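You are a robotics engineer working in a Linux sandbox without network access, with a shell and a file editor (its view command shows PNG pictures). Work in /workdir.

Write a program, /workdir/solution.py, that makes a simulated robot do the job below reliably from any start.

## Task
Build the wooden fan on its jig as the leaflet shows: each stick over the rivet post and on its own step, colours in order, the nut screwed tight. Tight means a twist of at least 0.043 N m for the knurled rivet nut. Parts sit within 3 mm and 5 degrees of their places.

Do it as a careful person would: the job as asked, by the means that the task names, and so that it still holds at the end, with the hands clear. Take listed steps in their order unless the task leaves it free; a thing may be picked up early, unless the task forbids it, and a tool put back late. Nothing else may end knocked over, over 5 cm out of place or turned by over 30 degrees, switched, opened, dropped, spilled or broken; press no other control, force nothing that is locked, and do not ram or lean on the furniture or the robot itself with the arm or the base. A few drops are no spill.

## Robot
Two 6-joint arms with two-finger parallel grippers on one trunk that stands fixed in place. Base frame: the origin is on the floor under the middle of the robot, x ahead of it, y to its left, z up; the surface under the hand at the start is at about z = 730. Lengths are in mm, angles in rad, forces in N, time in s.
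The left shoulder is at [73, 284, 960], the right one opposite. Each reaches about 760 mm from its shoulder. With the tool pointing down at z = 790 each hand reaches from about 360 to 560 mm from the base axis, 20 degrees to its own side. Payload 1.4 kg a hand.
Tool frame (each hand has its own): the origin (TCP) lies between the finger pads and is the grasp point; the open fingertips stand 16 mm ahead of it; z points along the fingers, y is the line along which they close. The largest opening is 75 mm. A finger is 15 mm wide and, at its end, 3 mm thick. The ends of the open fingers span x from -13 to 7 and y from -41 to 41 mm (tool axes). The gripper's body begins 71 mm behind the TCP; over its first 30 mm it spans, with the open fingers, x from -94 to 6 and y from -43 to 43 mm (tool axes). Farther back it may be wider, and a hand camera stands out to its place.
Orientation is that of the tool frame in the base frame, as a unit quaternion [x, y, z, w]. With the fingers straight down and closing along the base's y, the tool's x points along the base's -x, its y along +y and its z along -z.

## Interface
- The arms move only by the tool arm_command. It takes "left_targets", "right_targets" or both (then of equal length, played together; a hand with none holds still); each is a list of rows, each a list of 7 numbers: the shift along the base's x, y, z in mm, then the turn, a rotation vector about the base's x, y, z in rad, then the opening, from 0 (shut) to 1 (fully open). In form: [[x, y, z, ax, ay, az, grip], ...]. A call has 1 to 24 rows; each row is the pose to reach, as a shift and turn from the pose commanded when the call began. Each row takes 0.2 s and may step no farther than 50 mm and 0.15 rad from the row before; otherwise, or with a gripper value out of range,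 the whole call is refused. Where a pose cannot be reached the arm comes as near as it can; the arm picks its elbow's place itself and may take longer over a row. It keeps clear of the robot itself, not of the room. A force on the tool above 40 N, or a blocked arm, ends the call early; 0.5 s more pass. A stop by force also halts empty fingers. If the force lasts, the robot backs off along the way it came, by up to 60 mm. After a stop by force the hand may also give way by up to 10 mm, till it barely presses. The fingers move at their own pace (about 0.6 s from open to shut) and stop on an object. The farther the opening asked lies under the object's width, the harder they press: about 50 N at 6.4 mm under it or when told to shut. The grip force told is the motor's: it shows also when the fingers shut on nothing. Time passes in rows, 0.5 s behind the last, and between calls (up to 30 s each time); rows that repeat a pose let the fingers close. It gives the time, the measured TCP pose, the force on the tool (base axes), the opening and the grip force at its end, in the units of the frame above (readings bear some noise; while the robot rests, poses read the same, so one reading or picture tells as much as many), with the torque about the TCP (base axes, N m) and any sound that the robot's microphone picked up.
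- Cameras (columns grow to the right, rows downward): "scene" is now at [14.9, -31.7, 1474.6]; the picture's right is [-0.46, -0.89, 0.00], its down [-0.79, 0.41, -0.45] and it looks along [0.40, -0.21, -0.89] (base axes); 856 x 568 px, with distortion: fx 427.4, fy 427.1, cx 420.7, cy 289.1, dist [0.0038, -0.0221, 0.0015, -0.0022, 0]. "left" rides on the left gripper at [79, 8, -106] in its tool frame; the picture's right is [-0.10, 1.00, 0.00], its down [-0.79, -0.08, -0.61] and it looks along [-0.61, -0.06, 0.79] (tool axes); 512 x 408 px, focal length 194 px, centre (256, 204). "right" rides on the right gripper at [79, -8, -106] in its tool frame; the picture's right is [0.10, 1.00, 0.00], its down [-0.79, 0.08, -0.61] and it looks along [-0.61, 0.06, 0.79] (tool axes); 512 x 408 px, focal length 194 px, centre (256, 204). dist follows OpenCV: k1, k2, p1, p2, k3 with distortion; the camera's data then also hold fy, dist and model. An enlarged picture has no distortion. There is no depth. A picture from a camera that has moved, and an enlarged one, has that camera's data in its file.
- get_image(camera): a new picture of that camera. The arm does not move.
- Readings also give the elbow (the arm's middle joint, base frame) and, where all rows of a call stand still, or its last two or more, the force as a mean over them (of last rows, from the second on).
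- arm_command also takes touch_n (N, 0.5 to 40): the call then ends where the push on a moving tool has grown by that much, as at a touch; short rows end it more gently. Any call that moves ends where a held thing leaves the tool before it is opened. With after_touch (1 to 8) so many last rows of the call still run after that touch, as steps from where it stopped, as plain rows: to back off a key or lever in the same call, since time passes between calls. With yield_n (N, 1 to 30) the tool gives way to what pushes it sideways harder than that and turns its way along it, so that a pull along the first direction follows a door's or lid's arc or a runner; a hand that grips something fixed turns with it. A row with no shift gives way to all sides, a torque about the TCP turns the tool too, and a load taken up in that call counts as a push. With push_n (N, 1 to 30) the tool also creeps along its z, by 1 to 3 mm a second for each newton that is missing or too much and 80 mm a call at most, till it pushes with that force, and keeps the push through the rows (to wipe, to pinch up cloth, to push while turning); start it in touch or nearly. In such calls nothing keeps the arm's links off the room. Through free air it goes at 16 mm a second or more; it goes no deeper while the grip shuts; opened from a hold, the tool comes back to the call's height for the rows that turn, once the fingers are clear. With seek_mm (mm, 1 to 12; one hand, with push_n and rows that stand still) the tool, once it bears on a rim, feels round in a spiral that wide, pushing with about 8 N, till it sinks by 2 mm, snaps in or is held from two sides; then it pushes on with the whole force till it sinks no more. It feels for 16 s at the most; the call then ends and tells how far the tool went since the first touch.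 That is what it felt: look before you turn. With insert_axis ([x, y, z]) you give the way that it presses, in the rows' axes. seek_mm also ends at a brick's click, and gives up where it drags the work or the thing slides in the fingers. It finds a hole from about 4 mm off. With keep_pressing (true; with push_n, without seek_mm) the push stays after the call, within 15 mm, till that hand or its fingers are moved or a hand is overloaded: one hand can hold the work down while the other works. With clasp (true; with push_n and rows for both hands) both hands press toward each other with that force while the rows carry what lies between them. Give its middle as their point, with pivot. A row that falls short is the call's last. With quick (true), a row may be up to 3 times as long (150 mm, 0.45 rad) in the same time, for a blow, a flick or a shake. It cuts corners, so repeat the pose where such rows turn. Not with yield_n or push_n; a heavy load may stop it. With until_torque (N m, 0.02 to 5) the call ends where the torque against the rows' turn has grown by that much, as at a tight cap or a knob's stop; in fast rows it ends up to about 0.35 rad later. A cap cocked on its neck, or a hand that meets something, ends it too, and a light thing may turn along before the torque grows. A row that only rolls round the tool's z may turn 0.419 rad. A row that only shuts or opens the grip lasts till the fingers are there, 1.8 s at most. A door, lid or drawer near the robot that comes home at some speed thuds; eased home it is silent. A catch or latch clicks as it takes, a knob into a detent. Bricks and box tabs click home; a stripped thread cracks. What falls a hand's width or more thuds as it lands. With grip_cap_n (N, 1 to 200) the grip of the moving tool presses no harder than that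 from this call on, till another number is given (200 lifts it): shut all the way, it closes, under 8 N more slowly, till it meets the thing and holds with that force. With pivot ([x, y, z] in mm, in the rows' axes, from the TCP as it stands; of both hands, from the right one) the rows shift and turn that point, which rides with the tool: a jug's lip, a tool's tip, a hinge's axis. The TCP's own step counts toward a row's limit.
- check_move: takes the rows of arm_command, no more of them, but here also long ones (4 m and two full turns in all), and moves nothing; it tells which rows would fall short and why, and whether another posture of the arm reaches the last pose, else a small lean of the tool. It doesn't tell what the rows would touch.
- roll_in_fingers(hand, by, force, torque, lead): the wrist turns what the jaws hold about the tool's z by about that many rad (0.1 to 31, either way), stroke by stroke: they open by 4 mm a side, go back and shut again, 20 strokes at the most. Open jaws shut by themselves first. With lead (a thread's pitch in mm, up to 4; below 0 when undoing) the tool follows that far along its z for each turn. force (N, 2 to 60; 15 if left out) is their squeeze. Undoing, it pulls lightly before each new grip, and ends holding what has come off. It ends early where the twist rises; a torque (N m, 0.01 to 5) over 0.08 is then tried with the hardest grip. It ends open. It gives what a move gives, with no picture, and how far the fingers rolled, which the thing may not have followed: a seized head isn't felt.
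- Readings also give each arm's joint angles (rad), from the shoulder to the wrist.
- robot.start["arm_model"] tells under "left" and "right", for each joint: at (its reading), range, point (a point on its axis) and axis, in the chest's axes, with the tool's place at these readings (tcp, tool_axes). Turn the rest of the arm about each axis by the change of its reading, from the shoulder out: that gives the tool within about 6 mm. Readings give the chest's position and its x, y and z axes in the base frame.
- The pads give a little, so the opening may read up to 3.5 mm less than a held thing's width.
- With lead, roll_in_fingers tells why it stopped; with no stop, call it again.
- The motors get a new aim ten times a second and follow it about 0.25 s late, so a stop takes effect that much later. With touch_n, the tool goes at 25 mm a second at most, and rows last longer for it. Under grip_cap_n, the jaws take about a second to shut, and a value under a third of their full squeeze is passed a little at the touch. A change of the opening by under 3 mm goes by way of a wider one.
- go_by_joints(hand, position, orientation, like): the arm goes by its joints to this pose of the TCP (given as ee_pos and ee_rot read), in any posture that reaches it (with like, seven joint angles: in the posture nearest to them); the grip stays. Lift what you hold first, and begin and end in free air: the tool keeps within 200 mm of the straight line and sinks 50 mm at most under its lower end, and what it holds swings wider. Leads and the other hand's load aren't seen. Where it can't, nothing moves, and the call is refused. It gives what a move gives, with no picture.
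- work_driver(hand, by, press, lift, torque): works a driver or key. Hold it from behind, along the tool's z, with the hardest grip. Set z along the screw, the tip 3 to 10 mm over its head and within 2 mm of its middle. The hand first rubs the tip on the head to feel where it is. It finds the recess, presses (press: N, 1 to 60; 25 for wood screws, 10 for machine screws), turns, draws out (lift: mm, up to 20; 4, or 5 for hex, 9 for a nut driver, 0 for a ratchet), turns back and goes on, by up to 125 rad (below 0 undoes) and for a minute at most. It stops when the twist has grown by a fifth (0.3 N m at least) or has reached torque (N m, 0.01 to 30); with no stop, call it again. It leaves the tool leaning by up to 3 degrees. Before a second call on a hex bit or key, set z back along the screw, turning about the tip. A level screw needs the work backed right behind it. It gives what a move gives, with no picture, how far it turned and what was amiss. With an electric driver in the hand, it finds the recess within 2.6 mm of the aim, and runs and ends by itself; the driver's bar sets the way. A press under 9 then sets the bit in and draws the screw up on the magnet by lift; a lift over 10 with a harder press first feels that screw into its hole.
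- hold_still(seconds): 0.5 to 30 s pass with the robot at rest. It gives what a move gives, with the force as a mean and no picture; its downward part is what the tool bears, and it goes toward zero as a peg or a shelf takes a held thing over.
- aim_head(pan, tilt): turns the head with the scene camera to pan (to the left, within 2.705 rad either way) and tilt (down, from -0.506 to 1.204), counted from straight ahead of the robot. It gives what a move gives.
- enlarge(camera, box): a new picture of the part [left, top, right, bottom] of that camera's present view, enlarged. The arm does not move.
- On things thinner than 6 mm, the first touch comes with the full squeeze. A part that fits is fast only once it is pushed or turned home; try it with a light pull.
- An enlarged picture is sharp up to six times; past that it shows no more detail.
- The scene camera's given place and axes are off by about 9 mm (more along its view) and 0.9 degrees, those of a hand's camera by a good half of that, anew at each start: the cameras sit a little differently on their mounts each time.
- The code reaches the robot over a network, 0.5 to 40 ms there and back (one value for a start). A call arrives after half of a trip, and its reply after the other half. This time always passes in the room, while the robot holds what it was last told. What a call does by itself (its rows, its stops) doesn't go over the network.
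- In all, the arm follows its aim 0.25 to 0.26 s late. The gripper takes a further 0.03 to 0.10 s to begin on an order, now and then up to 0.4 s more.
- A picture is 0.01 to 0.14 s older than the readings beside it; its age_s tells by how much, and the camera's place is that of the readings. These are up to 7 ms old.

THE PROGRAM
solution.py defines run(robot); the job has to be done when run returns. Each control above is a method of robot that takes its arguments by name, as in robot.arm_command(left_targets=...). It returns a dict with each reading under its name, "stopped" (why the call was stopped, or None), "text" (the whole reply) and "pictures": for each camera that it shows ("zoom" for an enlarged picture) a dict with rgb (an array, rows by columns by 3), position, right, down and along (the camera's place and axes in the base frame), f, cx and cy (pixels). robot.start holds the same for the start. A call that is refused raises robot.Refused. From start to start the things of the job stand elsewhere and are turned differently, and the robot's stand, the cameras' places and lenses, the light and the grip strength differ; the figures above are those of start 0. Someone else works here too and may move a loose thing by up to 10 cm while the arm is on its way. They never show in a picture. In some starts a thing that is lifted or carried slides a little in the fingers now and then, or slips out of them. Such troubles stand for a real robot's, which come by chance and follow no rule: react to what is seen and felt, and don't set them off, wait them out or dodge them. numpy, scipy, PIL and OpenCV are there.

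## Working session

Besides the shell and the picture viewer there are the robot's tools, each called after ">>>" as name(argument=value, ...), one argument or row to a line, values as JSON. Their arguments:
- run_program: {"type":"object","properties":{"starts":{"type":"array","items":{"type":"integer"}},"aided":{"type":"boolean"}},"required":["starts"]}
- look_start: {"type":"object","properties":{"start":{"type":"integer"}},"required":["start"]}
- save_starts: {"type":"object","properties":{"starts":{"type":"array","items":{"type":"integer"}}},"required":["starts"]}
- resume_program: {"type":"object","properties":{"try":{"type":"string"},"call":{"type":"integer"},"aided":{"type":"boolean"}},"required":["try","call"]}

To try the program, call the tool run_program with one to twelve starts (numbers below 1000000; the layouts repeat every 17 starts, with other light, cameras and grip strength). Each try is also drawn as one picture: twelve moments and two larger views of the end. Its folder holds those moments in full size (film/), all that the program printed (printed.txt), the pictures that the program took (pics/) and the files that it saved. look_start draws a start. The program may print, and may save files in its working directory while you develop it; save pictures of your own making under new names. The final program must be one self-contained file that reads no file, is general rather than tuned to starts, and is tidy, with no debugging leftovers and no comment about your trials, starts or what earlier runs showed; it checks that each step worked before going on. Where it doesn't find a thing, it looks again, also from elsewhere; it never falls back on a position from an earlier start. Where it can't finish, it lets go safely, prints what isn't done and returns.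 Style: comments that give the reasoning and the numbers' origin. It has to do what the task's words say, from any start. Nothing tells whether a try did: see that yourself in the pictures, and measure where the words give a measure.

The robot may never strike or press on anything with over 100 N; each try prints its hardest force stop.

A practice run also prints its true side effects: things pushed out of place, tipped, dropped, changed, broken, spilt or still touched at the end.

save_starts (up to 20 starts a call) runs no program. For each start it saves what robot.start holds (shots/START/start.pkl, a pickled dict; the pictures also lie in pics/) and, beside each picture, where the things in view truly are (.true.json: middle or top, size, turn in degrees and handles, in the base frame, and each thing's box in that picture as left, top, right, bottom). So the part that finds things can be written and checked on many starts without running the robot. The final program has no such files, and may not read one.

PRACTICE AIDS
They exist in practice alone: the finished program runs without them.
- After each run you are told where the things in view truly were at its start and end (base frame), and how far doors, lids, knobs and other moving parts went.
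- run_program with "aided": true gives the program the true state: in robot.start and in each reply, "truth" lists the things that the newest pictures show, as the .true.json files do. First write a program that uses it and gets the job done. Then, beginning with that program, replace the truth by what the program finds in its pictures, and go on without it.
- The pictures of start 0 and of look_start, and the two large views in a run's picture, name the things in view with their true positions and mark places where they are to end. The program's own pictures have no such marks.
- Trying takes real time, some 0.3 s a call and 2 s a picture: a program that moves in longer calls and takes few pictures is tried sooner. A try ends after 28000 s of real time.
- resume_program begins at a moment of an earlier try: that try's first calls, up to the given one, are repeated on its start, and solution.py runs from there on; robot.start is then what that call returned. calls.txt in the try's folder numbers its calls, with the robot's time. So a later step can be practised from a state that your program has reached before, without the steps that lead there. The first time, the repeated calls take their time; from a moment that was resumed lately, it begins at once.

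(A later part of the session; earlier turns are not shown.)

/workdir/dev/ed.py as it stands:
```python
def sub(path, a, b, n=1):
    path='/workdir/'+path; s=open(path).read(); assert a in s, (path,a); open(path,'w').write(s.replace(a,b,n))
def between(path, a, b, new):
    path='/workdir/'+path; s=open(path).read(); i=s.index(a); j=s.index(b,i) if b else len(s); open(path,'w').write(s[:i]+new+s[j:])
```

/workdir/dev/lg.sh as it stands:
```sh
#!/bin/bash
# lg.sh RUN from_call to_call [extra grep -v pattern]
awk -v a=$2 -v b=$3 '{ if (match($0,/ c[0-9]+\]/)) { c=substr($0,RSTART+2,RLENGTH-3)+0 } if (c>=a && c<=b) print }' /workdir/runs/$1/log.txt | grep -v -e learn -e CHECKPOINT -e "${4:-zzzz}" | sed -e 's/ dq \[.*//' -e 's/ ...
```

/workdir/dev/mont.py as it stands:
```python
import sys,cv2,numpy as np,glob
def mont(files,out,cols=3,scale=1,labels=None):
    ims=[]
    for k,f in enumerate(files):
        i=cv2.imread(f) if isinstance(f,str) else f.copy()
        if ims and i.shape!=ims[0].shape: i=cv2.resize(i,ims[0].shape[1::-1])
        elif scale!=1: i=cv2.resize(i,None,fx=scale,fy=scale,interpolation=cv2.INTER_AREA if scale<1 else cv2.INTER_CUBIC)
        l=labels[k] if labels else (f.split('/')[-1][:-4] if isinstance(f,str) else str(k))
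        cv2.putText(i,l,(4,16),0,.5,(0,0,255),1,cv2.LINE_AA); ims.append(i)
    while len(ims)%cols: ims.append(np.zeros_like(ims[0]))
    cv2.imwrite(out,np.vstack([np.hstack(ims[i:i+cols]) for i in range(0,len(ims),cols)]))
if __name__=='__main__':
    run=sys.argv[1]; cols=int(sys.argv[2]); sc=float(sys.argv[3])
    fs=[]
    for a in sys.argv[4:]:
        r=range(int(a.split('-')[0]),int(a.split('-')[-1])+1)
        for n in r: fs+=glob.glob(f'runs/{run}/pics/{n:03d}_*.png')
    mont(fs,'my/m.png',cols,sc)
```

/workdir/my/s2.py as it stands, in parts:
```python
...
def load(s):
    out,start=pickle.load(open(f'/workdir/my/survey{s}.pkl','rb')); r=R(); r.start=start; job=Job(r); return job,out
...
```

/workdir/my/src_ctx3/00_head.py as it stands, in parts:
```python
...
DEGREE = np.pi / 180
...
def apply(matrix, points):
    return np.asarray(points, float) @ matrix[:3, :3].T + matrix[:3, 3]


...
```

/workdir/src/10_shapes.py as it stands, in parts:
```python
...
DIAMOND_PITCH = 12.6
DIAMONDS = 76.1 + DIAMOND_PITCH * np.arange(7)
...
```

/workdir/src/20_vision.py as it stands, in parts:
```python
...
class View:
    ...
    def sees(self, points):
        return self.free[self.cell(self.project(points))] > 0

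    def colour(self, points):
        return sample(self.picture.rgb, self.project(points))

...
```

```bash
cd /workdir; cat > my/c3.py <<'E'
import pickle,numpy as np
np.set_printoptions(precision=2,suppress=True,linewidth=200)
D=pickle.load(open('/workdir/my/colours.pkl','rb'))
for name in ['guard','red','orange','yellow','green','blue']:
  for tag in ['look_round','pick0','pick1','arrive','let_go']:
    S=np.array([np.median(d[5]/(d[4]+1),axis=0) for d in D if d[3]==name and d[2]==tag])
    if not len(S): continue
    a=S[:,0]-(S[:,1]+S[:,2])/2; b=(S[:,1]-S[:,2])*.866
    hue=np.degrees(np.arctan2(b,a)); sat=np.hypot(a,b)/(1-S.min(axis=1))
    print(name,tag,len(S),'share',S.mean(0),'hue',np.percentile(hue,[0,5,50,95,100]).round(),'sat',np.percentile(sat,[0,5,50,95,100]))
E
python3 my/c3.py
```

```text
guard look_round 71 share [0.4  0.36 0.38] hue [-125. -107.  -26.    6.   25.] sat [0.03 0.04 0.06 0.13 0.21]
guard pick0 22 share [0.4  0.37 0.4 ] hue [-127. -120.  -50.    9.   11.] sat [0.03 0.04 0.05 0.15 0.18]
guard pick1 37 share [0.43 0.41 0.47] hue [-133. -132. -107.  -15.    7.] sat [0.03 0.04 0.1  0.23 0.25]
guard arrive 32 share [0.38 0.36 0.38] hue [-123. -120.  -22.   12.   18.] sat [0.02 0.03 0.05 0.1  0.12]
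guard let_go 12 share [0.45 0.43 0.44] hue [-114.  -97.  -19.   16.   22.] sat [0.03 0.03 0.05 0.08 0.09]
red look_round 72 share [0.78 0.34 0.37] hue [-13. -10.  -4.  -1.   2.] sat [0.54 0.56 0.63 0.8  0.94]
red pick0 18 share [0.76 0.37 0.41] hue [-11. -11.  -7.  -2.  -1.] sat [0.54 0.54 0.57 0.7  0.75]
red pick1 29 share [0.73 0.41 0.47] hue [-19. -18. -12.  -6.  -5.] sat [0.4  0.41 0.51 0.56 0.56]
red arrive 20 share [0.68 0.36 0.38] hue [-9. -7. -3.  1.  1.] sat [0.43 0.44 0.49 0.52 0.54]
red let_go 10 share [0.73 0.39 0.4 ] hue [-5. -4. -2.  1.  2.] sat [0.49 0.5  0.55 0.62 0.64]
orange look_round 72 share [0.93 0.59 0.36] hue [12. 18. 23. 27. 32.] sat [0.74 0.75 0.77 0.86 0.87]
orange pick0 28 share [0.92 0.6  0.43] hue [16. 17. 19. 23. 24.] sat [0.74 0.74 0.75 0.86 0.86]
orange pick1 32 share [0.87 0.6  0.5 ] hue [ 3.  6. 14. 20. 22.] sat [0.6  0.61 0.67 0.72 0.75]
orange arrive 14 share [0.83 0.55 0.39] hue [19. 19. 22. 23. 23.] sat [0.6  0.6  0.64 0.67 0.67]
orange let_go 8 share [0.88 0.59 0.41] hue [20. 20. 22. 24. 24.] sat [0.66 0.66 0.7  0.74 0.75]
yellow look_round 71 share [0.94 0.85 0.39] hue [46. 49. 51. 53. 58.] sat [0.79 0.8  0.83 0.91 0.98]
yellow pick0 9 share [0.94 0.85 0.45] hue [45. 46. 51. 52. 52.] sat [0.8  0.8  0.82 0.89 0.89]
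yellow pick1 20 share [0.92 0.84 0.53] hue [42. 46. 49. 52. 52.] sat [0.7  0.72 0.76 0.8  0.86]
yellow arrive 15 share [0.89 0.82 0.45] hue [49. 49. 51. 52. 53.] sat [0.68 0.7  0.75 0.78 0.78]
yellow let_go 8 share [0.92 0.84 0.47] hue [48. 49. 51. 52. 52.] sat [0.75 0.76 0.79 0.81 0.81]
green look_round 71 share [0.38 0.65 0.43] hue [119. 125. 131. 140. 144.] sat [0.35 0.36 0.4  0.44 0.55]
green pick0 14 share [0.4  0.66 0.47] hue [128. 129. 136. 154. 154.] sat [0.35 0.36 0.38 0.41 0.42]
green pick1 20 share [0.46 0.69 0.56] hue [133. 134. 145. 166. 167.] sat [0.34 0.34 0.37 0.4  0.41]
green arrive 16 share [0.58 0.72 0.59] hue [-54. -50. 122. 135. 136.] sat [-0.56 -0.51  0.31  0.37  0.38]
green let_go 6 share [0.47 0.65 0.48] hue [116. 117. 122. 127. 127.] sat [0.31 0.32 0.33 0.36 0.37]
blue look_round 72 share [0.31 0.49 0.9 ] hue [-141. -140. -138. -135. -133.] sat [0.67 0.71 0.75 0.78 0.8 ]
blue pick0 9 share [0.34 0.5  0.87] hue [-138. -138. -137. -136. -136.] sat [0.7  0.7  0.72 0.73 0.74]
blue pick1 16 share [0.48 0.61 0.9 ] hue [-143. -140. -138. -135. -135.] sat [0.69 0.69 0.73 0.74 0.74]
blue arrive 12 share [0.37 0.48 0.76] hue [-138. -138. -135. -131. -127.] sat [0.43 0.44 0.51 0.74 0.74]
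blue let_go 7 share [0.39 0.49 0.78] hue [-135. -135. -135. -132. -132.] sat [0.51 0.52 0.56 0.63 0.64]
```

```bash
cd /workdir; cat > my/c3.py <<'E'
import pickle,numpy as np
np.set_printoptions(precision=2,suppress=True,linewidth=200)
D=pickle.load(open('/workdir/my/colours.pkl','rb'))
def hs(S):
    a=S[...,0]-(S[...,1]+S[...,2])/2; b=(S[...,1]-S[...,2])*.866
    return np.degrees(np.arctan2(b,a)), np.hypot(a,b)/(1-S.min(axis=-1))
F={'med':lambda d:np.median(d[5]/(d[4]+1),axis=0),
 'lin':lambda d:np.median((d[5]/(d[4]+1))**2.2,axis=0),
 'raw':lambda d:np.median(d[5]/(d[4].mean(axis=1,keepdims=True)+1),axis=0),
 'steep':lambda d:(d[5]/(d[4]+1))[np.argsort(-d[6])[:3]].mean(0),
 'deep':lambda d:(d[5]/(d[4]+1))[np.argsort((d[5]/(d[4]+1)).min(1))[:3]].mean(0)}
for k,f in F.items():
  for name in ['guard','red','orange','yellow','green']:
    S=np.array([f(d) for d in D if d[3]==name and d[2] in('look_round','pick0','pick1')])
    hue,sat=hs(S)
    print(k,name,'hue',np.percentile(hue,[0,2,50,98,100]).round(),'sat',np.percentile(sat,[0,5,50,95,100]), 'R', np.percentile(S[:,0],[0,50,100]), 'G', np.percentile(S[:,1],[0,50,100]))
E
python3 my/c3.py
```

```text
med guard hue [-133. -131.  -35.   12.   25.] sat [0.03 0.04 0.06 0.21 0.25] R [0.28 0.4  0.57] G [0.24 0.35 0.58]
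med red hue [-19. -17.  -5.   0.   2.] sat [0.4  0.45 0.6  0.75 0.94] R [0.69 0.76 0.97] G [0.26 0.35 0.51]
med orange hue [ 3. 10. 21. 28. 32.] sat [0.6  0.64 0.76 0.86 0.87] R [0.8  0.92 1.  ] G [0.48 0.58 0.73]
med yellow hue [42. 46. 51. 53. 58.] sat [0.7  0.74 0.83 0.9  0.98] R [0.85 0.93 1.  ] G [0.75 0.84 0.98]
med green hue [119. 125. 133. 166. 167.] sat [0.34 0.36 0.39 0.43 0.55] R [0.33 0.37 0.61] G [0.61 0.65 0.79]
lin guard hue [-131. -130.  -34.   11.   23.] sat [0.01 0.02 0.03 0.15 0.19] R [0.06 0.13 0.29] G [0.04 0.1  0.31]
lin red hue [-16. -14.  -3.   0.   1.] sat [0.31 0.35 0.48 0.64 0.91] R [0.45 0.54 0.93] G [0.05 0.1  0.23]
lin orange hue [ 2.  8. 14. 19. 23.] sat [0.52 0.57 0.72 0.86 0.89] R [0.61 0.83 1.  ] G [0.2  0.31 0.51]
lin yellow hue [39. 42. 47. 50. 58.] sat [0.6  0.69 0.76 0.88 0.97] R [0.69 0.86 1.  ] G [0.53 0.69 0.95]
lin green hue [119. 123. 129. 164. 165.] sat [0.24 0.26 0.28 0.32 0.43] R [0.09 0.11 0.34] G [0.34 0.39 0.6 ]
raw guard hue [-150. -144.   23.   36.   37.] sat [0.01 0.03 0.1  0.19 0.23] R [0.31 0.42 0.66] G [0.25 0.36 0.59]
raw red hue [-13. -12.   1.   4.   7.] sat [0.39 0.48 0.68 0.83 1.  ] R [0.69 0.81 1.03] G [0.28 0.36 0.51]
raw orange hue [16. 17. 23. 29. 32.] sat [0.59 0.68 0.84 0.96 1.05] R [0.82 0.98 1.13] G [0.51 0.6  0.76]
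raw yellow hue [36. 37. 50. 56. 58.] sat [0.79 0.83 0.92 1.01 1.07] R [0.91 1.   1.14] G [0.79 0.88 0.98]
raw green hue [ 97.  98. 119. 135. 141.] sat [0.34 0.38 0.44 0.49 0.56] R [0.34 0.39 0.65] G [0.64 0.67 0.81]
steep guard hue [-130. -129.  -34.   11.   23.] sat [0.03 0.04 0.06 0.18 0.22] R [0.27 0.38 0.56] G [0.24 0.34 0.57]
steep red hue [-19. -19.  -4.   1.   3.] sat [0.37 0.41 0.61 0.76 0.93] R [0.65 0.75 0.96] G [0.26 0.34 0.5 ]
steep orange hue [12. 12. 22. 28. 35.] sat [0.56 0.59 0.76 0.86 0.87] R [0.77 0.92 1.  ] G [0.47 0.57 0.71]
steep yellow hue [45. 46. 51. 53. 59.] sat [0.67 0.7  0.83 0.91 0.98] R [0.8  0.93 1.  ] G [0.72 0.84 0.98]
steep green hue [120. 125. 132. 155. 160.] sat [0.32 0.34 0.39 0.43 0.55] R [0.32 0.36 0.53] G [0.58 0.65 0.74]
deep guard hue [-130. -129.  -30.   17.   28.] sat [0.03 0.04 0.06 0.15 0.23] R [0.26 0.38 0.56] G [0.23 0.33 0.56]
deep red hue [-19. -19.  -4.   1.   4.] sat [0.37 0.41 0.6  0.75 0.93] R [0.65 0.75 0.96] G [0.25 0.33 0.5 ]
deep orange hue [12. 12. 22. 27. 34.] sat [0.56 0.59 0.76 0.86 0.87] R [0.77 0.92 1.  ] G [0.48 0.57 0.69]
deep yellow hue [45. 46. 51. 53. 59.] sat [0.67 0.71 0.83 0.91 0.98] R [0.8  0.93 1.  ] G [0.72 0.84 0.98]
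deep green hue [120. 125. 132. 155. 160.] sat [0.32 0.34 0.39 0.43 0.55] R [0.31 0.36 0.53] G [0.58 0.64 0.74]
```

```bash
cd /workdir; python3 - <<'E'
import sys; sys.path.insert(0,'dev')
from ed import *
between('src/45_search.py','# Each stick\'s colour as a share','def is_white','''# The hue of each stick's wood (degrees), with its cream diamonds taken as white. Guards have none.
COLOURS = {"guard": None, "red": -4, "orange": 21, "yellow": 56, "green": 135, "blue": 223}


def stick_colour(view, place):
    """The name of a stick's colour, or None where too little of it shows."""
    # Each diamond is compared with the wood right next to it, which lies in the same shade.
    cream, plain = (apply(place, np.outer(xs, X)) for xs in (DIAMONDS, DIAMONDS - DIAMOND_PITCH / 2))
    seen = view.sees(cream) & view.sees(plain)
    if seen.sum() < 3:
        return None
    shares = view.colour(plain[seen]) / (view.colour(cream[seen]) + 1)
    share = shares[np.argsort(shares.min(axis=1))[:3]].mean(axis=0)  # those least paled by glare
    tint = share @ np.exp(1j * np.array([0, 120, 240]) * DEGREE)
    if abs(tint) < 0.27 * (1 - share.min()):
        return "guard"
    return max(list(COLOURS)[1:], key=lambda name: np.cos(np.angle(tint) - COLOURS[name] * DEGREE))


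''')
E
for s in 122 123 127 130; do grep -B3 "TROUBLE the post is not seen" runs/027_start$s/log.txt | grep other | cut -c1-90; echo; done
```

```text
[ 436.9 c346]   fit271 other q=0.50 n=10 r=2 [ 0.04  0.5   0.01 -0.01  0.    0.  ] 0.01s
[ 440.9 c352]   fit274 other q=0.00 n=0 r=2 [0. 0. 0. 0. 0. 0.] 0.00s
[ 445.0 c358]   fit277 other q=0.00 n=0 r=2 [0. 0. 0. 0. 0. 0.] 0.00s
[ 545.9 c412]   fit298 other q=0.00 n=0 r=2 [0. 0. 0. 0. 0. 0.] 0.01s
[ 550.0 c418]   fit301 other q=0.00 n=0 r=2 [0. 0. 0. 0. 0. 0.] 0.00s
[ 553.8 c424]   fit304 other q=0.00 n=0 r=2 [0. 0. 0. 0. 0. 0.] 0.00s
[ 873.1 c681]   fit454 other q=0.13 n=31 r=2 [ 1.61  0.28  0.   -0.    0.02 -0.  ] 0.01s
[ 877.2 c687]   fit457 other q=0.15 n=33 r=2 [ 1.81  0.43  0.   -0.01  0.02 -0.  ] 0.01s
[ 918.5 c711]   fit465 other q=0.13 n=30 r=2 [-1.41  0.01 -0.   -0.   -0.02 -0.  ] 0.01s
[ 922.8 c717]   fit468 other q=0.13 n=30 r=2 [-0.6  -0.34 -0.    0.   -0.01 -0.  ] 0.01s
[ 927.1 c723]   fit471 other q=0.17 n=30 r=2 [-0.91 -0.21 -0.    0.   -0.01 -0.  ] 0.01s
[ 960.4 c743]   fit477 other q=0.17 n=30 r=2 [-1.91  0.22 -0.01 -0.   -0.03 -0.  ] 0.01s
[ 964.9 c749]   fit480 other q=0.23 n=31 r=2 [-1.05  1.22 -0.   -0.02 -0.01  0.  ] 0.01s
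[ 969.0 c755]   fit483 other q=0.53 n=30 r=2 [-0.9   3.29  0.   -0.04 -0.01 -0.  ] 0.01s

[ 152.5 c148]   fit181 other q=0.00 n=0 r=2 [0. 0. 0. 0. 0. 0.] 0.00s
[ 156.7 c154]   fit184 other q=0.00 n=0 r=2 [0. 0. 0. 0. 0. 0.] 0.00s
[ 160.7 c160]   fit187 other q=0.00 n=0 r=2 [0. 0. 0. 0. 0. 0.] 0.00s

[ 168.5 c165]   fit242 other q=0.00 n=0 r=2 [0. 0. 0. 0. 0. 0.] 0.00s
[ 172.9 c171]   fit245 other q=0.00 n=0 r=2 [0. 0. 0. 0. 0. 0.] 0.00s
[ 177.1 c177]   fit248 other q=0.00 n=0 r=2 [0. 0. 0. 0. 0. 0.] 0.00s

[ 257.4 c250]   fit261 other q=0.00 n=0 r=2 [0. 0. 0. 0. 0. 0.] 0.01s
[ 262.7 c256]   fit264 other q=0.00 n=0 r=2 [0. 0. 0. 0. 0. 0.] 0.00s
[ 315.0 c279]   fit270 other q=0.00 n=0 r=2 [0. 0. 0. 0. 0. 0.] 0.01s
[ 341.0 c319]   fit274 other q=0.00 n=0 r=2 [0. 0. 0. 0. 0. 0.] 0.00s
[ 389.5 c340]   fit279 other q=0.00 n=0 r=2 [0. 0. 0. 0. 0. 0.] 0.01s
[ 393.9 c346]   fit282 other q=0.00 n=0 r=2 [0. 0. 0. 0. 0. 0.] 0.01s
[ 398.6 c352]   fit285 other q=0.00 n=0 r=2 [0. 0. 0. 0. 0. 0.] 0.01s
```

```bash
cd /workdir; python3 dev/v.py 027_start122 4 0.6 f269-271 f274 f452-454 f483 027_start123 f179-181 027_start127 f242 027_start130 f259-261 f270
```

```text
(no output)
```

View /workdir/my/m.png

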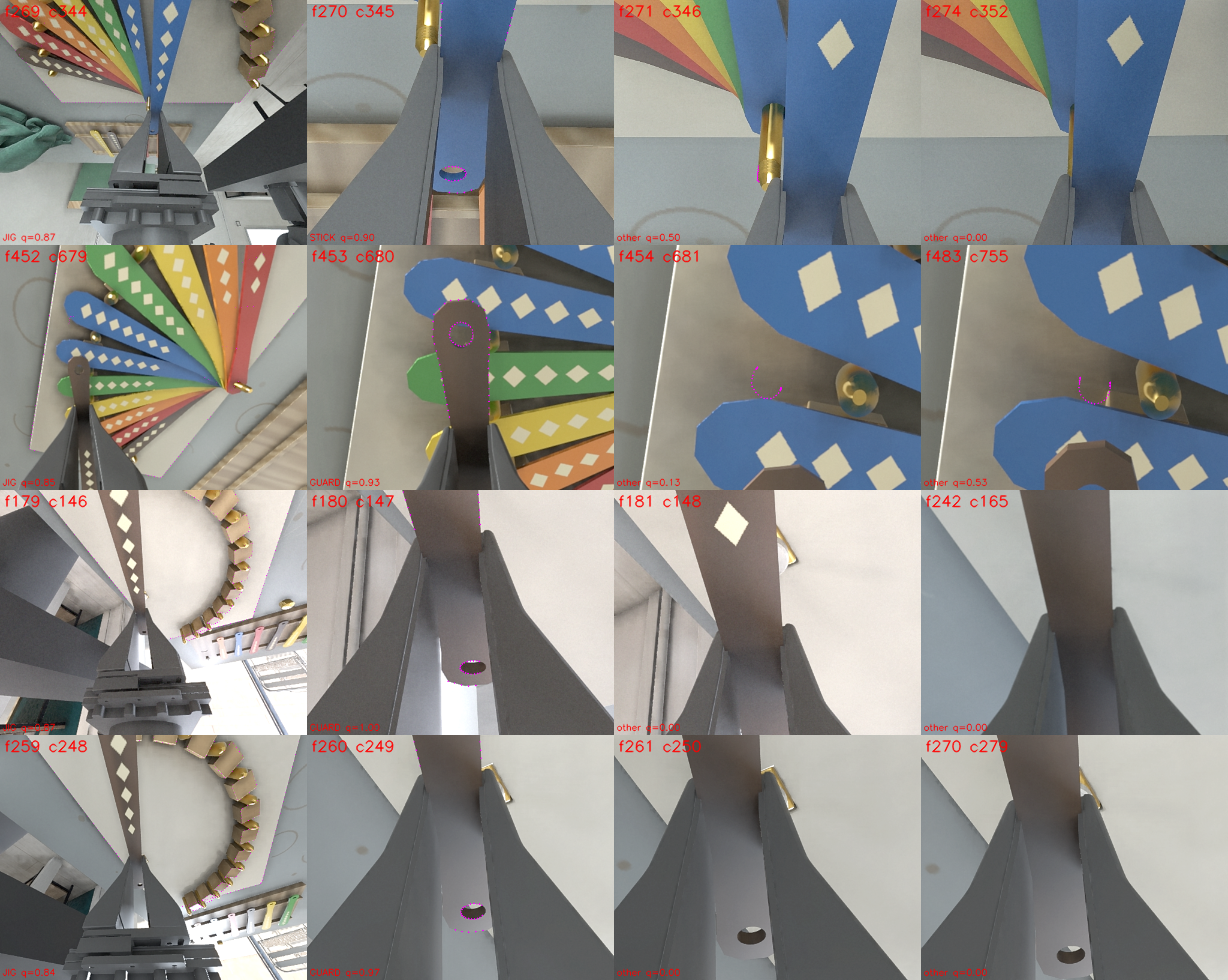

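```bash
cd /workdir; dev/lg.sh 027_start122 585 680 | grep -v "STICK q=[01].[0-9]* n=[0-9]* r=4" | head -60; echo; dev/lg.sh 027_start119 146 225 | grep -v "STICK q=[01].[0-9]* n=[0-9]* r=4"| cut -c1-260 | head -70
```

```text
[c585] fit397 GUARD q=0.93 n=172 r=3 [ 0.07 -0.03 0.65 0.08 -0.34 0.04]
[c585] in hand [35.62 -0.1 15.28 -0.1 -7.86 -0.16] 10.8
[c585] MISS [ 3.52 0.95 -9.52 0.37 -0.29 0.23]
[c586] settle miss(read) [-0.6 1.07 -0.35 0.16 0.11 0.34]
[c587] fit398 JIG q=0.91 n=100 r=6 [ 4.45 0.51 0.07 -0.03 -0.13 0.15]
[c587] MISS [-5.25 0.77 -0.44 0.2 0.29 0.21]
[c588] settle miss(read) [-0.33 0.63 -0.01 0.16 -0.03 -0.05]
[c589] fit399 JIG q=1.00 n=72 r=6 [-0.08 -0.28 -0.01 -0.04 0.04 -0.06]
[c589] MISS [-0.28 0.88 0.06 0.2 -0.07 0.01]
[c590] sink miss(read) [-0.62 1.1 0.07 0.17 0.05 0.02] F [0.1, -0.5, 1.4]
[c591] fit400 JIG q=0.80 n=87 r=7 [-4.26 -0.56 -0.15 -0.07 0.12 -0.11]
[c592] fit401 GUARD q=0.92 n=171 r=3 [ 0.05 0.02 0.21 -0.03 -0.1 0. ]
[c592] in hand [35.7 -0.09 15.08 -0.16 -7.79 -0.17] 10.8
[c592] MISS [ 3.58 0.87 -9.54 0.22 -0.14 0.14]
[c593] settle miss(read) [-0.13 0.44 -0.67 -0.07 0.14 -0.09]
[c594] fit402 JIG q=0.93 n=98 r=6 [ 4.04 0.69 -0.01 -0.09 -0.08 0.23]
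[c594] MISS [-4.25 -0.4 -0.77 0.03 0.26 -0.31]
[c595] settle miss(read) [-0.52 -0.2 0.44 0.08 -0.07 -0.1 ]
[c596] fit403 JIG q=1.00 n=71 r=5 [-0.16 0.13 -0.34 0.06 0.06 -0.1 ]
[c596] MISS [-0.38 -0.31 0.84 0.02 -0.12 0. ]
[c597] sink miss(read) [-0.26 0.44 -0.24 0.01 -0.13 0.14] F [-0.2, -0.6, 1.2]
[c598] fit404 JIG q=1.00 n=61 r=7 [-0.01 -0.25 0.04 -0.03 0.01 -0.05]
[c599] fit405 GUARD q=0.91 n=169 r=3 [ 0.01 -0. 0.4 -0.01 -0.25 -0.01]
[c599] in hand [35.77 -0.09 14.68 -0.27 -7.57 -0.17] 10.8
[c599] MISS [-0.38 1.55 -9.84 0.04 -0.35 0.2 ]
[c600] sink miss(read) [-0.65 1.25 0.08 0.01 -0.23 0.18] F [-1.4, 0.3, 2.8]
[c600] let_go left jig
[c601] fingers 19.0 -> 18.8 0.0
[c603] fit406 JIG q=0.86 n=123 r=9 [ 6.03 -0.84 0.45 -0.1 0.12 -0.1 ]
[c604] fit407 GUARD q=0.72 n=247 r=4 [-1.61 1.38 6.44 0.11 -0.28 -0.4 ]
[c604] OFFSET guard [-1.61 1.38 6.44 0.11 -0.28 -0.4 ] 33.1
[c604] TROUBLE the guard is not where it was
[c604] withdraw
[c605] fingers 26.8 -> 26.8 0.0
[c606] look_round 
[c621] SEARCHED left [310.88 130.77 973.73] missing ['guard'] [('nut', [185.0, -184.0, 753.0]), ('washer', [242.0, 437.0, 751.0])]
[c635] SEARCHED left [299.38 210.89 900.12] missing ['guard'] [('nut', [185.0, -184.0, 753.0]), ('washer', [242.0, 437.0, 751.0])]
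[c649] SEARCHED left [299.41 101.94 897.61] missing ['guard'] [('nut', [185.0, -184.0, 753.0]), ('washer', [242.0, 437.0, 751.0])]
[c663] SEARCHED left [248.79 62.18 936.68] missing [] [('nut', [185.0, -184.0, 753.0]), ('washer', [242.0, 437.0, 751.0])]
[c663] PLAN 3 10.9 guard [323.57 177.22 766.1 ] left [0. 8. 0.] [ 0. 0. 33.1] -69 True
[c663] pick left guard 
[c666] fit447 GUARD q=0.84 n=283 r=19 [ 3.06 -1.42 2.7 2.11 -1.91 -0.08]
[c667] settle miss(read) [-0.68 0.37 5.17 0.1 0.14 -0.05]
[c668] fit448 GUARD q=0.82 n=239 r=8 [ 1.58 0.49 1.56 0.3 -0.78 0.12]
[c669] settle miss(read) [-0.55 0.83 4.54 0.04 -0.01 0.15]
[c670] fit449 GUARD q=0.84 n=233 r=5 [ 0.14 -0.41 0.65 -0.18 -0.37 -0.06]
[c671] settle miss(read) [-1.09 0.58 3.94 0.04 0.19 -0.05]
[c672] fit450 GUARD q=0.83 n=234 r=5 [ 0.49 0.33 0.39 -0.17 -0.24 0.07]
[c673] settle miss(read) [-0.73 0.66 3.9 0.04 0.13 0.12]
[c674] fit451 GUARD q=0.86 n=230 r=5 [-1.42 -0.55 -0.6 -0.13 -0.06 -0.03]
[c675] fingers 0 -> 10.6 55.2
[c676] arrive left 
[c679] fit452 JIG q=0.85 n=110 r=17 [-3.79 -2.81 2.03 -0.14 1.13 0.11]
[c680] fit453 GUARD q=0.93 n=161 r=3 [ 0.18 -0.05 0.29 0.39 -1.06 0.3 ]
[c680] in hand [33.98 -0.13 19.72 -0.15 -9.04 -0.15] 10.6

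[c146] pick left red 
[c148] fit177 STICK q=0.62 n=283 r=17 [ 7.64 0.92 5.04 -0.19 -0.56 -1.25]
[c149] settle miss(read) [-0.48 0.03 10.42 0.24 0.19 0.37]
[c150] fit178 STICK q=0.63 n=223 r=7 [ 3.55 -0.24 2.68 -0.15 -0.25 0.29]
[c151] settle miss(read) [-2.88 2.17 14.28 0.75 0.08 0.22]
[c152] fit179 STICK q=0.66 n=234 r=5 [ 0.08 0.67 -0.26 -0.11 -0.01 0.03]
[c153] settle miss(read) [-2.52 1.82 14.7 0.47 0.49 -0.04]
[c154] fit180 STICK q=0.66 n=235 r=5 [-0.15 0.18 -0.06 -0.11 0.02 0.07]
[c155] CALL arm_command {} left joints allow a turn about the tool's z of: [1.047, -3.142] | stops so far: 1, the hardest at 40 N | stopped in row 8 (left hand): the forc
[c155] TROUBLE the left arm fell short: stopped in row 8 (left hand): the force on the tool passed its limit at 40 N (the readings are from after the stop); the commanded
[c155] withdraw
[c156] fingers 38.0 -> 38.0 0.0
[c157] PLAN 13 7.8 red [336.62 158.82 750.23] left [-4.99 7.99 -0.35] [0. 0. 9.7] 56 True
[c157] pick left red 
[c159] fit181 STICK q=0.89 n=270 r=13 [-0.95 -5.87 4.08 0.3 0.33 -0.26]
[c160] settle miss(read) [-0.97 2.84 5.41 0.11 0.48 0.04]
[c161] fit182 STICK q=0.85 n=206 r=7 [ 2.19 -1.02 5.15 0.62 0.17 0.13]
[c162] settle miss(read) [-1.43 2.85 1.84 -0.01 0.62 -0.28]
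[c163] fit183 STICK q=0.99 n=206 r=6 [ 0.65 2.64 4.04 0.65 0. -0.13]
[c164] settle miss(read) [-1.11 2.34 -1.14 0.18 0.59 -0.09]
[c165] fit184 STICK q=0.99 n=200 r=5 [ 0.1 0.32 1.34 0.34 -0.02 0. ]
[c166] settle miss(read) [-1.27 1.66 -2.03 0.24 0.38 -0.27]
[c167] fit185 STICK q=1.00 n=198 r=5 [ 0.17 0.53 0.82 0.22 -0.05 -0.09]
[c168] fingers 0 -> 10.6 50.3
[c169] arrive left 
[c172] fit186 JIG q=0.41 n=260 r=19 [ 2.94 -14.8 3.32 -0.39 -0.13 -1.29]
[c172] TROUBLE the jig is not where it was
[c172] withdraw
[c173] fingers 0 -> 10.6 50.1
[c174] look_round 
[c188] SEARCHED left [372.93 27.09 906.33] missing ['jig'] [('washer', [244.0, 131.0, 750.0]), ('nut', [206.0, -407.0, 756.0])]
[c202] SEARCHED left [252. 60.3 937.88] missing ['jig'] [('washer', [244.0, 131.0, 750.0]), ('nut', [206.0, -407.0, 756.0])]
[c217] SEARCHED right [ 307.25 -133.89 967.13] missing [] [('washer', [243.0, 132.0, 750.0]), ('nut', [205.0, -406.0, 755.0])]
[c218] arrive left 
[c220] fit193 JIG q=0.39 n=263 r=18 [ -4.5 -10.63 1.16 -1.56 -0.1 -0.72]
[c220] TROUBLE the jig is not where it was
[c220] withdraw
[c221] fingers 0 -> 10.6 49.9
[c222] look_round 
```

```bash
cd /workdir; python3 dev/v.py 027_start119 4 0.6 f177-180 f186 f193 027_start122 f399-400 f406-407;  grep -e learn -e "fit1[789]" runs/027_start119/log.txt | awk '/c14[0-9]\]|c15[0-9]\]|c17[0-9]\]|c18[0-9]\]|c2[012][0-9]\]/' | cut -c1-200 | head -50
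```

```text
[ 136.1 c143]   fit175 JIG q=0.99 n=228 r=7 [ 0.04 -1.26  1.17 -0.15 -0.03 -0.14] 0.04s
[ 136.1 c143]     learn jig [ 309.5  -219.55  741.53] 1.5 off [ 0.06  0.44 -0.46  2.17  0.77 -2.08] left [-0.22 -0.17  0.25  0.04 -0.01 -0.13]
[ 136.1 c144]   fit176 GUARD q=0.92 n=238 r=4 [-0.18 -0.26  1.3  -0.05  0.01  0.25] 0.03s
[ 149.0 c148]   fit177 STICK q=0.62 n=283 r=17 [ 7.64  0.92  5.04 -0.19 -0.56 -1.25] 0.10s
[ 149.0 c148]     learn red [334.82 158.26 750.25] -89.7 off [-2.19 -5.11  4.71 -3.48 -1.13  2.65] left [-3.32 -0.01 -2.56 -0.2   0.05  0.59]
[ 152.4 c150]   fit178 STICK q=0.63 n=223 r=7 [ 3.55 -0.24  2.68 -0.15 -0.25  0.29] 0.03s
[ 152.4 c150]     learn red [336.67 157.92 750.23] -89.5 off [-2.24 -4.84  4.56 -3.52 -1.15  2.65] left [-4.1   0.   -3.98 -0.06  0.21  0.45]
[ 156.0 c152]   fit179 STICK q=0.66 n=234 r=5 [ 0.08  0.67 -0.26 -0.11 -0.01  0.03] 0.03s
[ 156.0 c152]     learn red [336.68 158.5  750.23] -89.5 off [-2.27 -4.83  4.54 -3.48 -1.13  2.66] left [-4.03 -0.3  -3.88  0.02  0.21  0.44]
[ 159.6 c154]   fit180 STICK q=0.66 n=235 r=5 [-0.15  0.18 -0.06 -0.11  0.02  0.07] 0.03s
[ 159.6 c154]     learn red [336.62 158.82 750.23] -89.5 off [-2.28 -4.83  4.53 -3.46 -1.12  2.66] left [-3.95 -0.44 -3.97  0.11  0.18  0.41]
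[ 168.8 c159]   fit181 STICK q=0.89 n=270 r=13 [-0.95 -5.87  4.08  0.3   0.33 -0.26] 0.12s
[ 168.8 c159]     learn red [336.44 153.41 750.23] -89.7 off [-2.25 -4.9   4.88 -3.9  -1.12  2.68] left [-3.52  0.5  -6.21 -0.09 -0.03  0.34]
[ 193.5 c172]   fit186 JIG q=0.41 n=260 r=19 [  2.94 -14.8    3.32  -0.39  -0.13  -1.29] 0.05s
[ 212.8 c217]     learn jig [ 312.67 -219.25  742.01] 1.2 off [-0.35  0.64 -0.73  2.22  0.68 -2.1 ] left [ 0.02 -0.11 -0.17  0.33  0.06 -0.02]
[ 212.8 c217]   fit187 STICK q=0.99 n=283 r=4 [-0.82 -2.1   2.65 -0.24 -0.27 -0.09] 0.04s
[ 212.8 c217]     learn orange [293.06 156.45 750.23] -89.1 off [-0.39  0.49 -0.51  2.18  0.68 -2.16] left [-0.16 -3.24 -0.4   0.22  0.02 -0.22]
[ 212.8 c217]   fit188 STICK q=0.96 n=283 r=4 [ 0.12  0.06 -0.48  0.42  0.78  0.06] 0.04s
[ 212.8 c217]   fit189 STICK q=0.99 n=283 r=4 [-1.07 -1.74  1.71 -0.44 -0.44 -0.25] 0.04s
[ 212.8 c217]     learn blue [376.59 157.55 750.28] -89.0 off [-0.35  0.5  -0.53  2.15  0.71 -2.09] left [-0.01 -3.5  -0.25  0.18  0.1  -0.29]
[ 212.8 c217]   fit190 STICK q=0.97 n=283 r=4 [-1.74 -1.77  2.23 -0.15 -0.4  -0.09] 0.04s
[ 212.8 c217]     learn guard [418.34 158.33 751.49] -88.9 off [-0.34  0.5  -0.53  2.15  0.72 -2.08] left [ 0.15 -3.51 -0.22  0.16  0.12 -0.29]
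[ 212.8 c217]   fit191 STICK q=0.99 n=283 r=4 [-1.39 -1.57  1.58 -0.29 -0.85 -0.3 ] 0.03s
[ 212.8 c217]     learn yellow [460.13 159.13 750.26] -88.9 off [-0.33  0.51 -0.54  2.15  0.72 -2.1 ] left [ 0.37 -3.51 -0.22  0.15  0.15 -0.28]
[ 212.8 c217]   fit192 STICK q=0.96 n=283 r=4 [-1.23 -1.3   1.23 -0.24  0.26 -0.3 ] 0.03s
[ 212.8 c217]     learn green [501.87 159.6  750.31] -88.9 off [-0.32  0.51 -0.54  2.16  0.72 -2.1 ] left [ 0.4  -3.51 -0.23  0.16  0.15 -0.29]
[ 223.8 c220]   fit193 JIG q=0.39 n=263 r=18 [ -4.5  -10.63   1.16  -1.56  -0.1   -0.72] 0.06s
```

View /workdir/my/m.png

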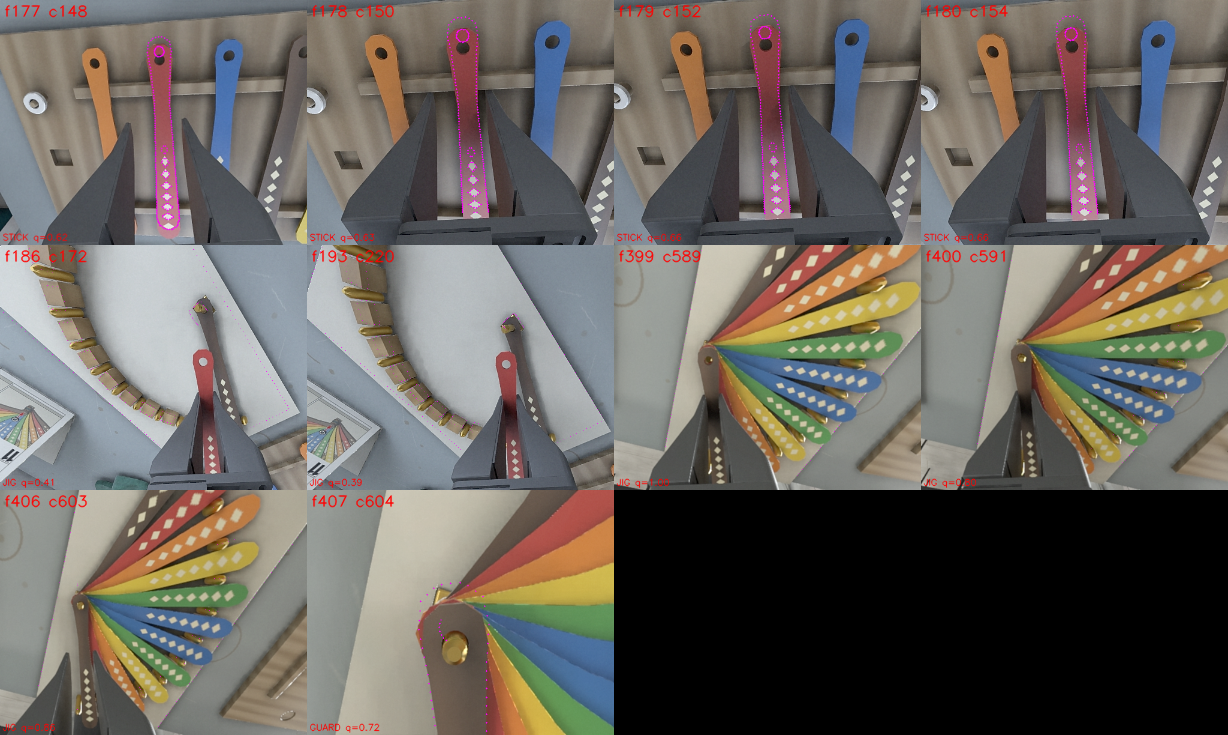

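```bash
cd /workdir; grep -e CAL -e learn -e SEARCHED runs/027_start119/log.txt | head -48 | sed -e 's/  */ /g' | cut -c1-150; for s in 120 121 122 123 124 125 126 127 130; do grep CAL\  runs/027_start$s/log.txt | cut -c14-80 | tr '\n' ' '; echo; done
```

```text
[ 7.9 c5] CAL right True [ 89.25 -8.22 -107.47]
[ 7.9 c18] learn orange [277.27 155.46 750. ] -87.1 off [-0.12 0.18 0.35 1.06 1.55 -0.7 ] left [-0.1 -0.35 -0.65 0.09 0.02 0.02]
[ 7.9 c18] learn red [319.64 157.74 750.07] -87.4 off [-0.1 0.18 0.35 1.24 1.46 -1.01] left [-0.11 -0.35 -0.63 0.09 0.03 0.02]
[ 7.9 c18] learn orange [ 310.39 -445.15 750. ] -83.1 off [-0.09 0.12 0.18 1.6 1.33 -1.1 ] left [-0.09 -0.34 -0.53 0.08 0.05 0.02]
[ 7.9 c18] learn blue [359.68 159.05 749.97] -87.5 off [-0.13 0.14 0.17 1.73 1.35 -1.02] left [-0.07 -0.34 -0.51 0.08 0.05 0.01]
[ 7.9 c18] learn blue [ 350.4 -440.27 749.99] -83.0 off [-0.12 0.13 0.15 1.8 1.33 -1.06] left [-0.07 -0.34 -0.5 0.08 0.06 0.01]
[ 7.9 c18] learn guard [400.68 160.9 751.31] -87.5 off [-0.14 0.14 0.13 1.82 1.36 -0.96] left [-0.05 -0.33 -0.49 0.08 0.06 -0. ]
[ 7.9 c18] learn red [ 391.73 -435.35 749.96] -83.0 off [-0.14 0.14 0.11 1.87 1.35 -0.98] left [-0.05 -0.33 -0.47 0.08 0.06 -0. ]
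[ 7.9 c18] learn yellow [441.28 162.34 750.03] -87.5 off [-0.17 0.16 0.08 2.01 1.35 -0.93] left [-0.02 -0.32 -0.45 0.08 0.07 -0.02]
[ 7.9 c18] learn guard [ 432.29 -430.36 751.3 ] -82.9 off [-0.16 0.16 0.07 2.01 1.34 -0.96] left [-0.02 -0.32 -0.44 0.08 0.07 -0.01]
[ 7.9 c18] learn green [483.23 164.39 749.88] -87.5 off [-0.18 0.15 0.07 1.98 1.36 -0.89] left [-0.02 -0.32 -0.45 0.08 0.07 -0.02]
[ 7.9 c18] learn yellow [ 473.82 -425.16 749.99] -82.9 off [-0.19 0.16 0.05 2.04 1.36 -0.87] left [-0. -0.32 -0.43 0.08 0.07 -0.02]
[ 7.9 c18] learn green [ 515.6 -420.29 749.86] -82.9 off [-0.17 0.15 0.06 2.01 1.35 -0.91] left [-0.02 -0.32 -0.44 0.08 0.07 -0.02]
[ 7.9 c18] learn jig [ 303.99 -223.39 741.52] 3.0 off [-0.37 0.11 -0.09 2.14 1.45 -0.28] left [ 0.07 -0.31 -0.36 0.08 0.05 -0.08]
[ 7.9 c18] learn washer [ 278.15 -588.42 750.76] -0.3 off [-0.4 0.12 -0.09 2.14 1.46 -0.21] left [ 0.09 -0.34 -0.36 0.08 0.05 -0.08]
[ 7.9 c18] SEARCHED right [ 317.65 -297.73 971.56] missing ['nut', 'post', 'washer'] [('washer', [278.0, -588.0, 751.0])]
[ 15.7 c32] learn orange [276.04 157.04 750.48] -87.5 off [-0.05 0.02 0.09 2.33 1.56 -1.12] left [-0.39 -0.48 -0.58 -0.18 0.29 -0.04]
[ 15.7 c32] learn red [317.73 161.61 750.39] -87.5 off [ 0.54 -0.02 0.14 2.21 1.22 -1.79] left [-0.53 -0.66 -0.51 -0.02 0.22 0.14]
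[ 15.7 c32] learn blue [363.1 162.3 750.22] -88.0 off [ 0.41 -0.09 0.13 2.34 0.94 -2.04] left [-0.74 -0.43 -0.32 0.15 0.17 0.07]
[ 15.7 c32] learn guard [406.49 163.74 751.45] -88.2 off [ 0.47 -0.08 0.11 2.33 0.96 -2.22] left [-0.82 -0.43 -0.23 0.08 0.04 -0. ]
[ 15.7 c32] learn yellow [449.31 164.65 750.24] -88.3 off [ 0.46 -0.06 0.09 2.33 0.97 -2.24] left [-0.97 -0.42 -0.16 0.05 -0.04 -0.1 ]
[ 15.7 c32] learn green [491.56 166.02 749.98] -88.3 off [ 0.47 -0.05 0.09 2.32 0.99 -2.2 ] left [-1.12 -0.44 -0.18 0.05 -0.09 -0.18]
[ 15.7 c32] learn jig [ 306.5 -217.76 741.47] 2.0 off [ 0.69 0.11 -0.07 2.15 1.28 -1.96] left [-1.54 -0.65 -0.14 -0.25 -0.16 -0.4 ]
[ 15.7 c32] learn washer [232.28 136.5 749.93] 8.7 off [ 0.69 0.12 -0.08 2.15 1.28 -1.96] left [-1.54 -0.63 -0.15 -0.25 -0.16 -0.41]
[ 15.7 c32] SEARCHED right [ 302.66 -126.72 972.55] missing ['nut', 'post'] [('washer', [274.0, -582.0, 751.0]), ('washer', [232.0, 137.0, 750.0])]
[ 25.3 c35] CAL left True [ 79.29 4.44 -105. ]
[ 25.3 c48] SEARCHED left [326.4 301.2 971.9] missing ['nut', 'post'] [('washer', [274.0, -582.0, 751.0]), ('washer', [232.0, 137.0, 750.0])]
[ 30.9 c62] learn orange [284.98 159.72 750.72] -88.4 off [-0.07 -1.15 0.21 -0.28 -3.34 2.71] left [-0.42 0.39 0.94 -0.23 -0.11 0.08]
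[ 30.9 c62] learn red [335.6 159.82 750.46] -89.1 off [-0.3 -2.37 1.27 -1.75 -2.58 1.33] left [-2.54 0.76 0.24 -0.56 -0.24 0.57]
[ 30.9 c62] learn blue [381.1 158.96 750.26] -89.2 off [-1.43 -3.42 2.2 -2.57 -1.08 2.19] left [-4.27 1.26 -0.45 -0.93 -0.36 0.45]
[ 30.9 c62] learn guard [423.21 159.15 751.46] -89.1 off [-1.57 -3.81 2.68 -2.72 -0.59 2.42] left [-4.45 1.33 -0.65 -1.36 -0.4 0.23]
[ 30.9 c62] learn yellow [465.54 158.66 750.28] -89.2 off [-1.66 -4.12 3.08 -3.2 -0.81 2.5 ] left [-4.6 1.68 -1.01 -1.15 -0.48 0.14]
[ 30.9 c62] learn jig [ 315.14 -223.38 741.58] 0.7 off [-1.63 -4.55 3.7 -3.49 -1. 2.22] left [-4.45 1.76 -1.4 -1.17 -0.72 0.29]
[ 30.9 c62] learn post [ 221.77 -236.25 724.08] 3.1 off [-1.62 -4.54 3.69 -3.47 -1. 2.22] left [-4.45 1.77 -1.39 -1.18 -0.73 0.3 ]
[ 30.9 c62] SEARCHED left [295.02 120.15 975.91] missing ['nut'] [('washer', [275.0, -587.0, 751.0]), ('washer', [249.0, 133.0, 750.0]), ('post', [221
[ 39.1 c77] learn orange [297.16 157. 750.29] -89.3 off [-0.51 0.95 -0.82 2.08 0.77 -2.53] left [ 2.34 -0.83 0.29 0.07 -0.66 0.01]
[ 39.1 c77] learn orange [ 311.67 -446.57 750.4 ] -84.8 off [-0.42 1. -0.94 2.16 0.75 -2.5 ] left [ 2.79 -0.9 0.9 0.01 -0.62 0.05]
[ 39.1 c77] learn red [337.59 158.07 750.33] -89.0 off [-0.33 1.18 -1.12 2.16 0.68 -2.21] left [ 3.73 -0.87 0.81 -0. -0.45 -0.13]
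[ 39.1 c77] learn blue [ 354.61 -442.2 750.27] -84.6 off [-0.33 1.19 -1.11 2.16 0.68 -2.19] left [ 3.72 -0.87 0.84 -0.01 -0.46 -0.14]
[ 39.1 c77] learn blue [378.89 158.91 750.26] -88.9 off [-0.29 1.27 -1.21 2.13 0.65 -2.06] left [ 4.01 -0.77 0.81 -0.02 -0.36 -0.2 ]
[ 39.1 c77] learn red [ 397.18 -437.93 750.04] -84.5 off [-0.29 1.28 -1.21 2.13 0.64 -2.03] left [ 4.08 -0.84 0.86 -0.01 -0.36 -0.23]
[ 39.1 c77] learn guard [420.52 159.82 751.44] -88.8 off [-0.3 1.31 -1.25 2.12 0.61 -1.94] left [ 4.13 -0.81 0.84 -0.01 -0.33 -0.26]
[ 39.1 c77] learn guard [ 439.36 -433.73 751.38] -84.4 off [-0.32 1.33 -1.25 2.11 0.6 -1.85] left [ 4.1 -0.77 0.9 -0.02 -0.36 -0.31]
[ 39.1 c77] learn yellow [462.26 160.71 750.16] -88.7 off [-0.32 1.33 -1.26 2.1 0.58 -1.83] left [ 4.12 -0.74 0.89 -0.01 -0.33 -0.32]
[ 39.1 c77] learn yellow [ 481.26 -429.38 750.19] -84.4 off [-0.34 1.35 -1.27 2.1 0.57 -1.75] left [ 4.08 -0.69 0.94 -0.03 -0.36 -0.36]
[ 39.1 c77] learn green [503.82 161.33 750.21] -88.7 off [-0.33 1.36 -1.28 2.1 0.56 -1.72] left [ 4.11 -0.67 0.93 -0.03 -0.34 -0.37]
[ 39.1 c77] learn green [ 523.36 -425.18 750.04] -84.3 off [-0.34 1.38 -1.3 2.09 0.57 -1.63] left [ 4.06 -0.61 0.98 -0.06 -0.36 -0.41]
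[ 39.1 c77] learn jig [ 315.29 -222.14 741.58] 1.4 off [-0.31 1.4 -1.33 2.1 0.6 -1.6 ] left [ 4.11 -0.6 0.97 -0.1 -0.37 -0.41]
AL right True [  81.4   -13.32 -100.3 ] CAL left True [  82.36    8.32 -106.07] 
AL right True [  76.57   -7.23 -101.39] CAL left True [  82.82   14.11 -114.71] 
AL right True [  79.07   -9.82 -101.9 ] CAL left True [ 77.48   6.5  -99.72] 
AL right True [  86.68   -5.34 -104.78] CAL left True [  84.83   11.18 -109.11] 
AL right True [ 82.06  -9.62 -99.08] CAL left True [ 76.54   9.35 -96.76] 
AL right True [  87.83   -9.47 -108.28] CAL left True [  78.18    2.73 -110.46] 
AL right True [  83.21   -3.84 -102.95] CAL left True [  83.69   10.25 -108.3 ] 
AL right True [  81.43  -11.72 -102.07] CAL left True [  78.58    6.05 -103.62] 
AL right True [  83.48  -12.09 -109.2 ] CAL left True [ 76.93   9.27 -99.58] 
```

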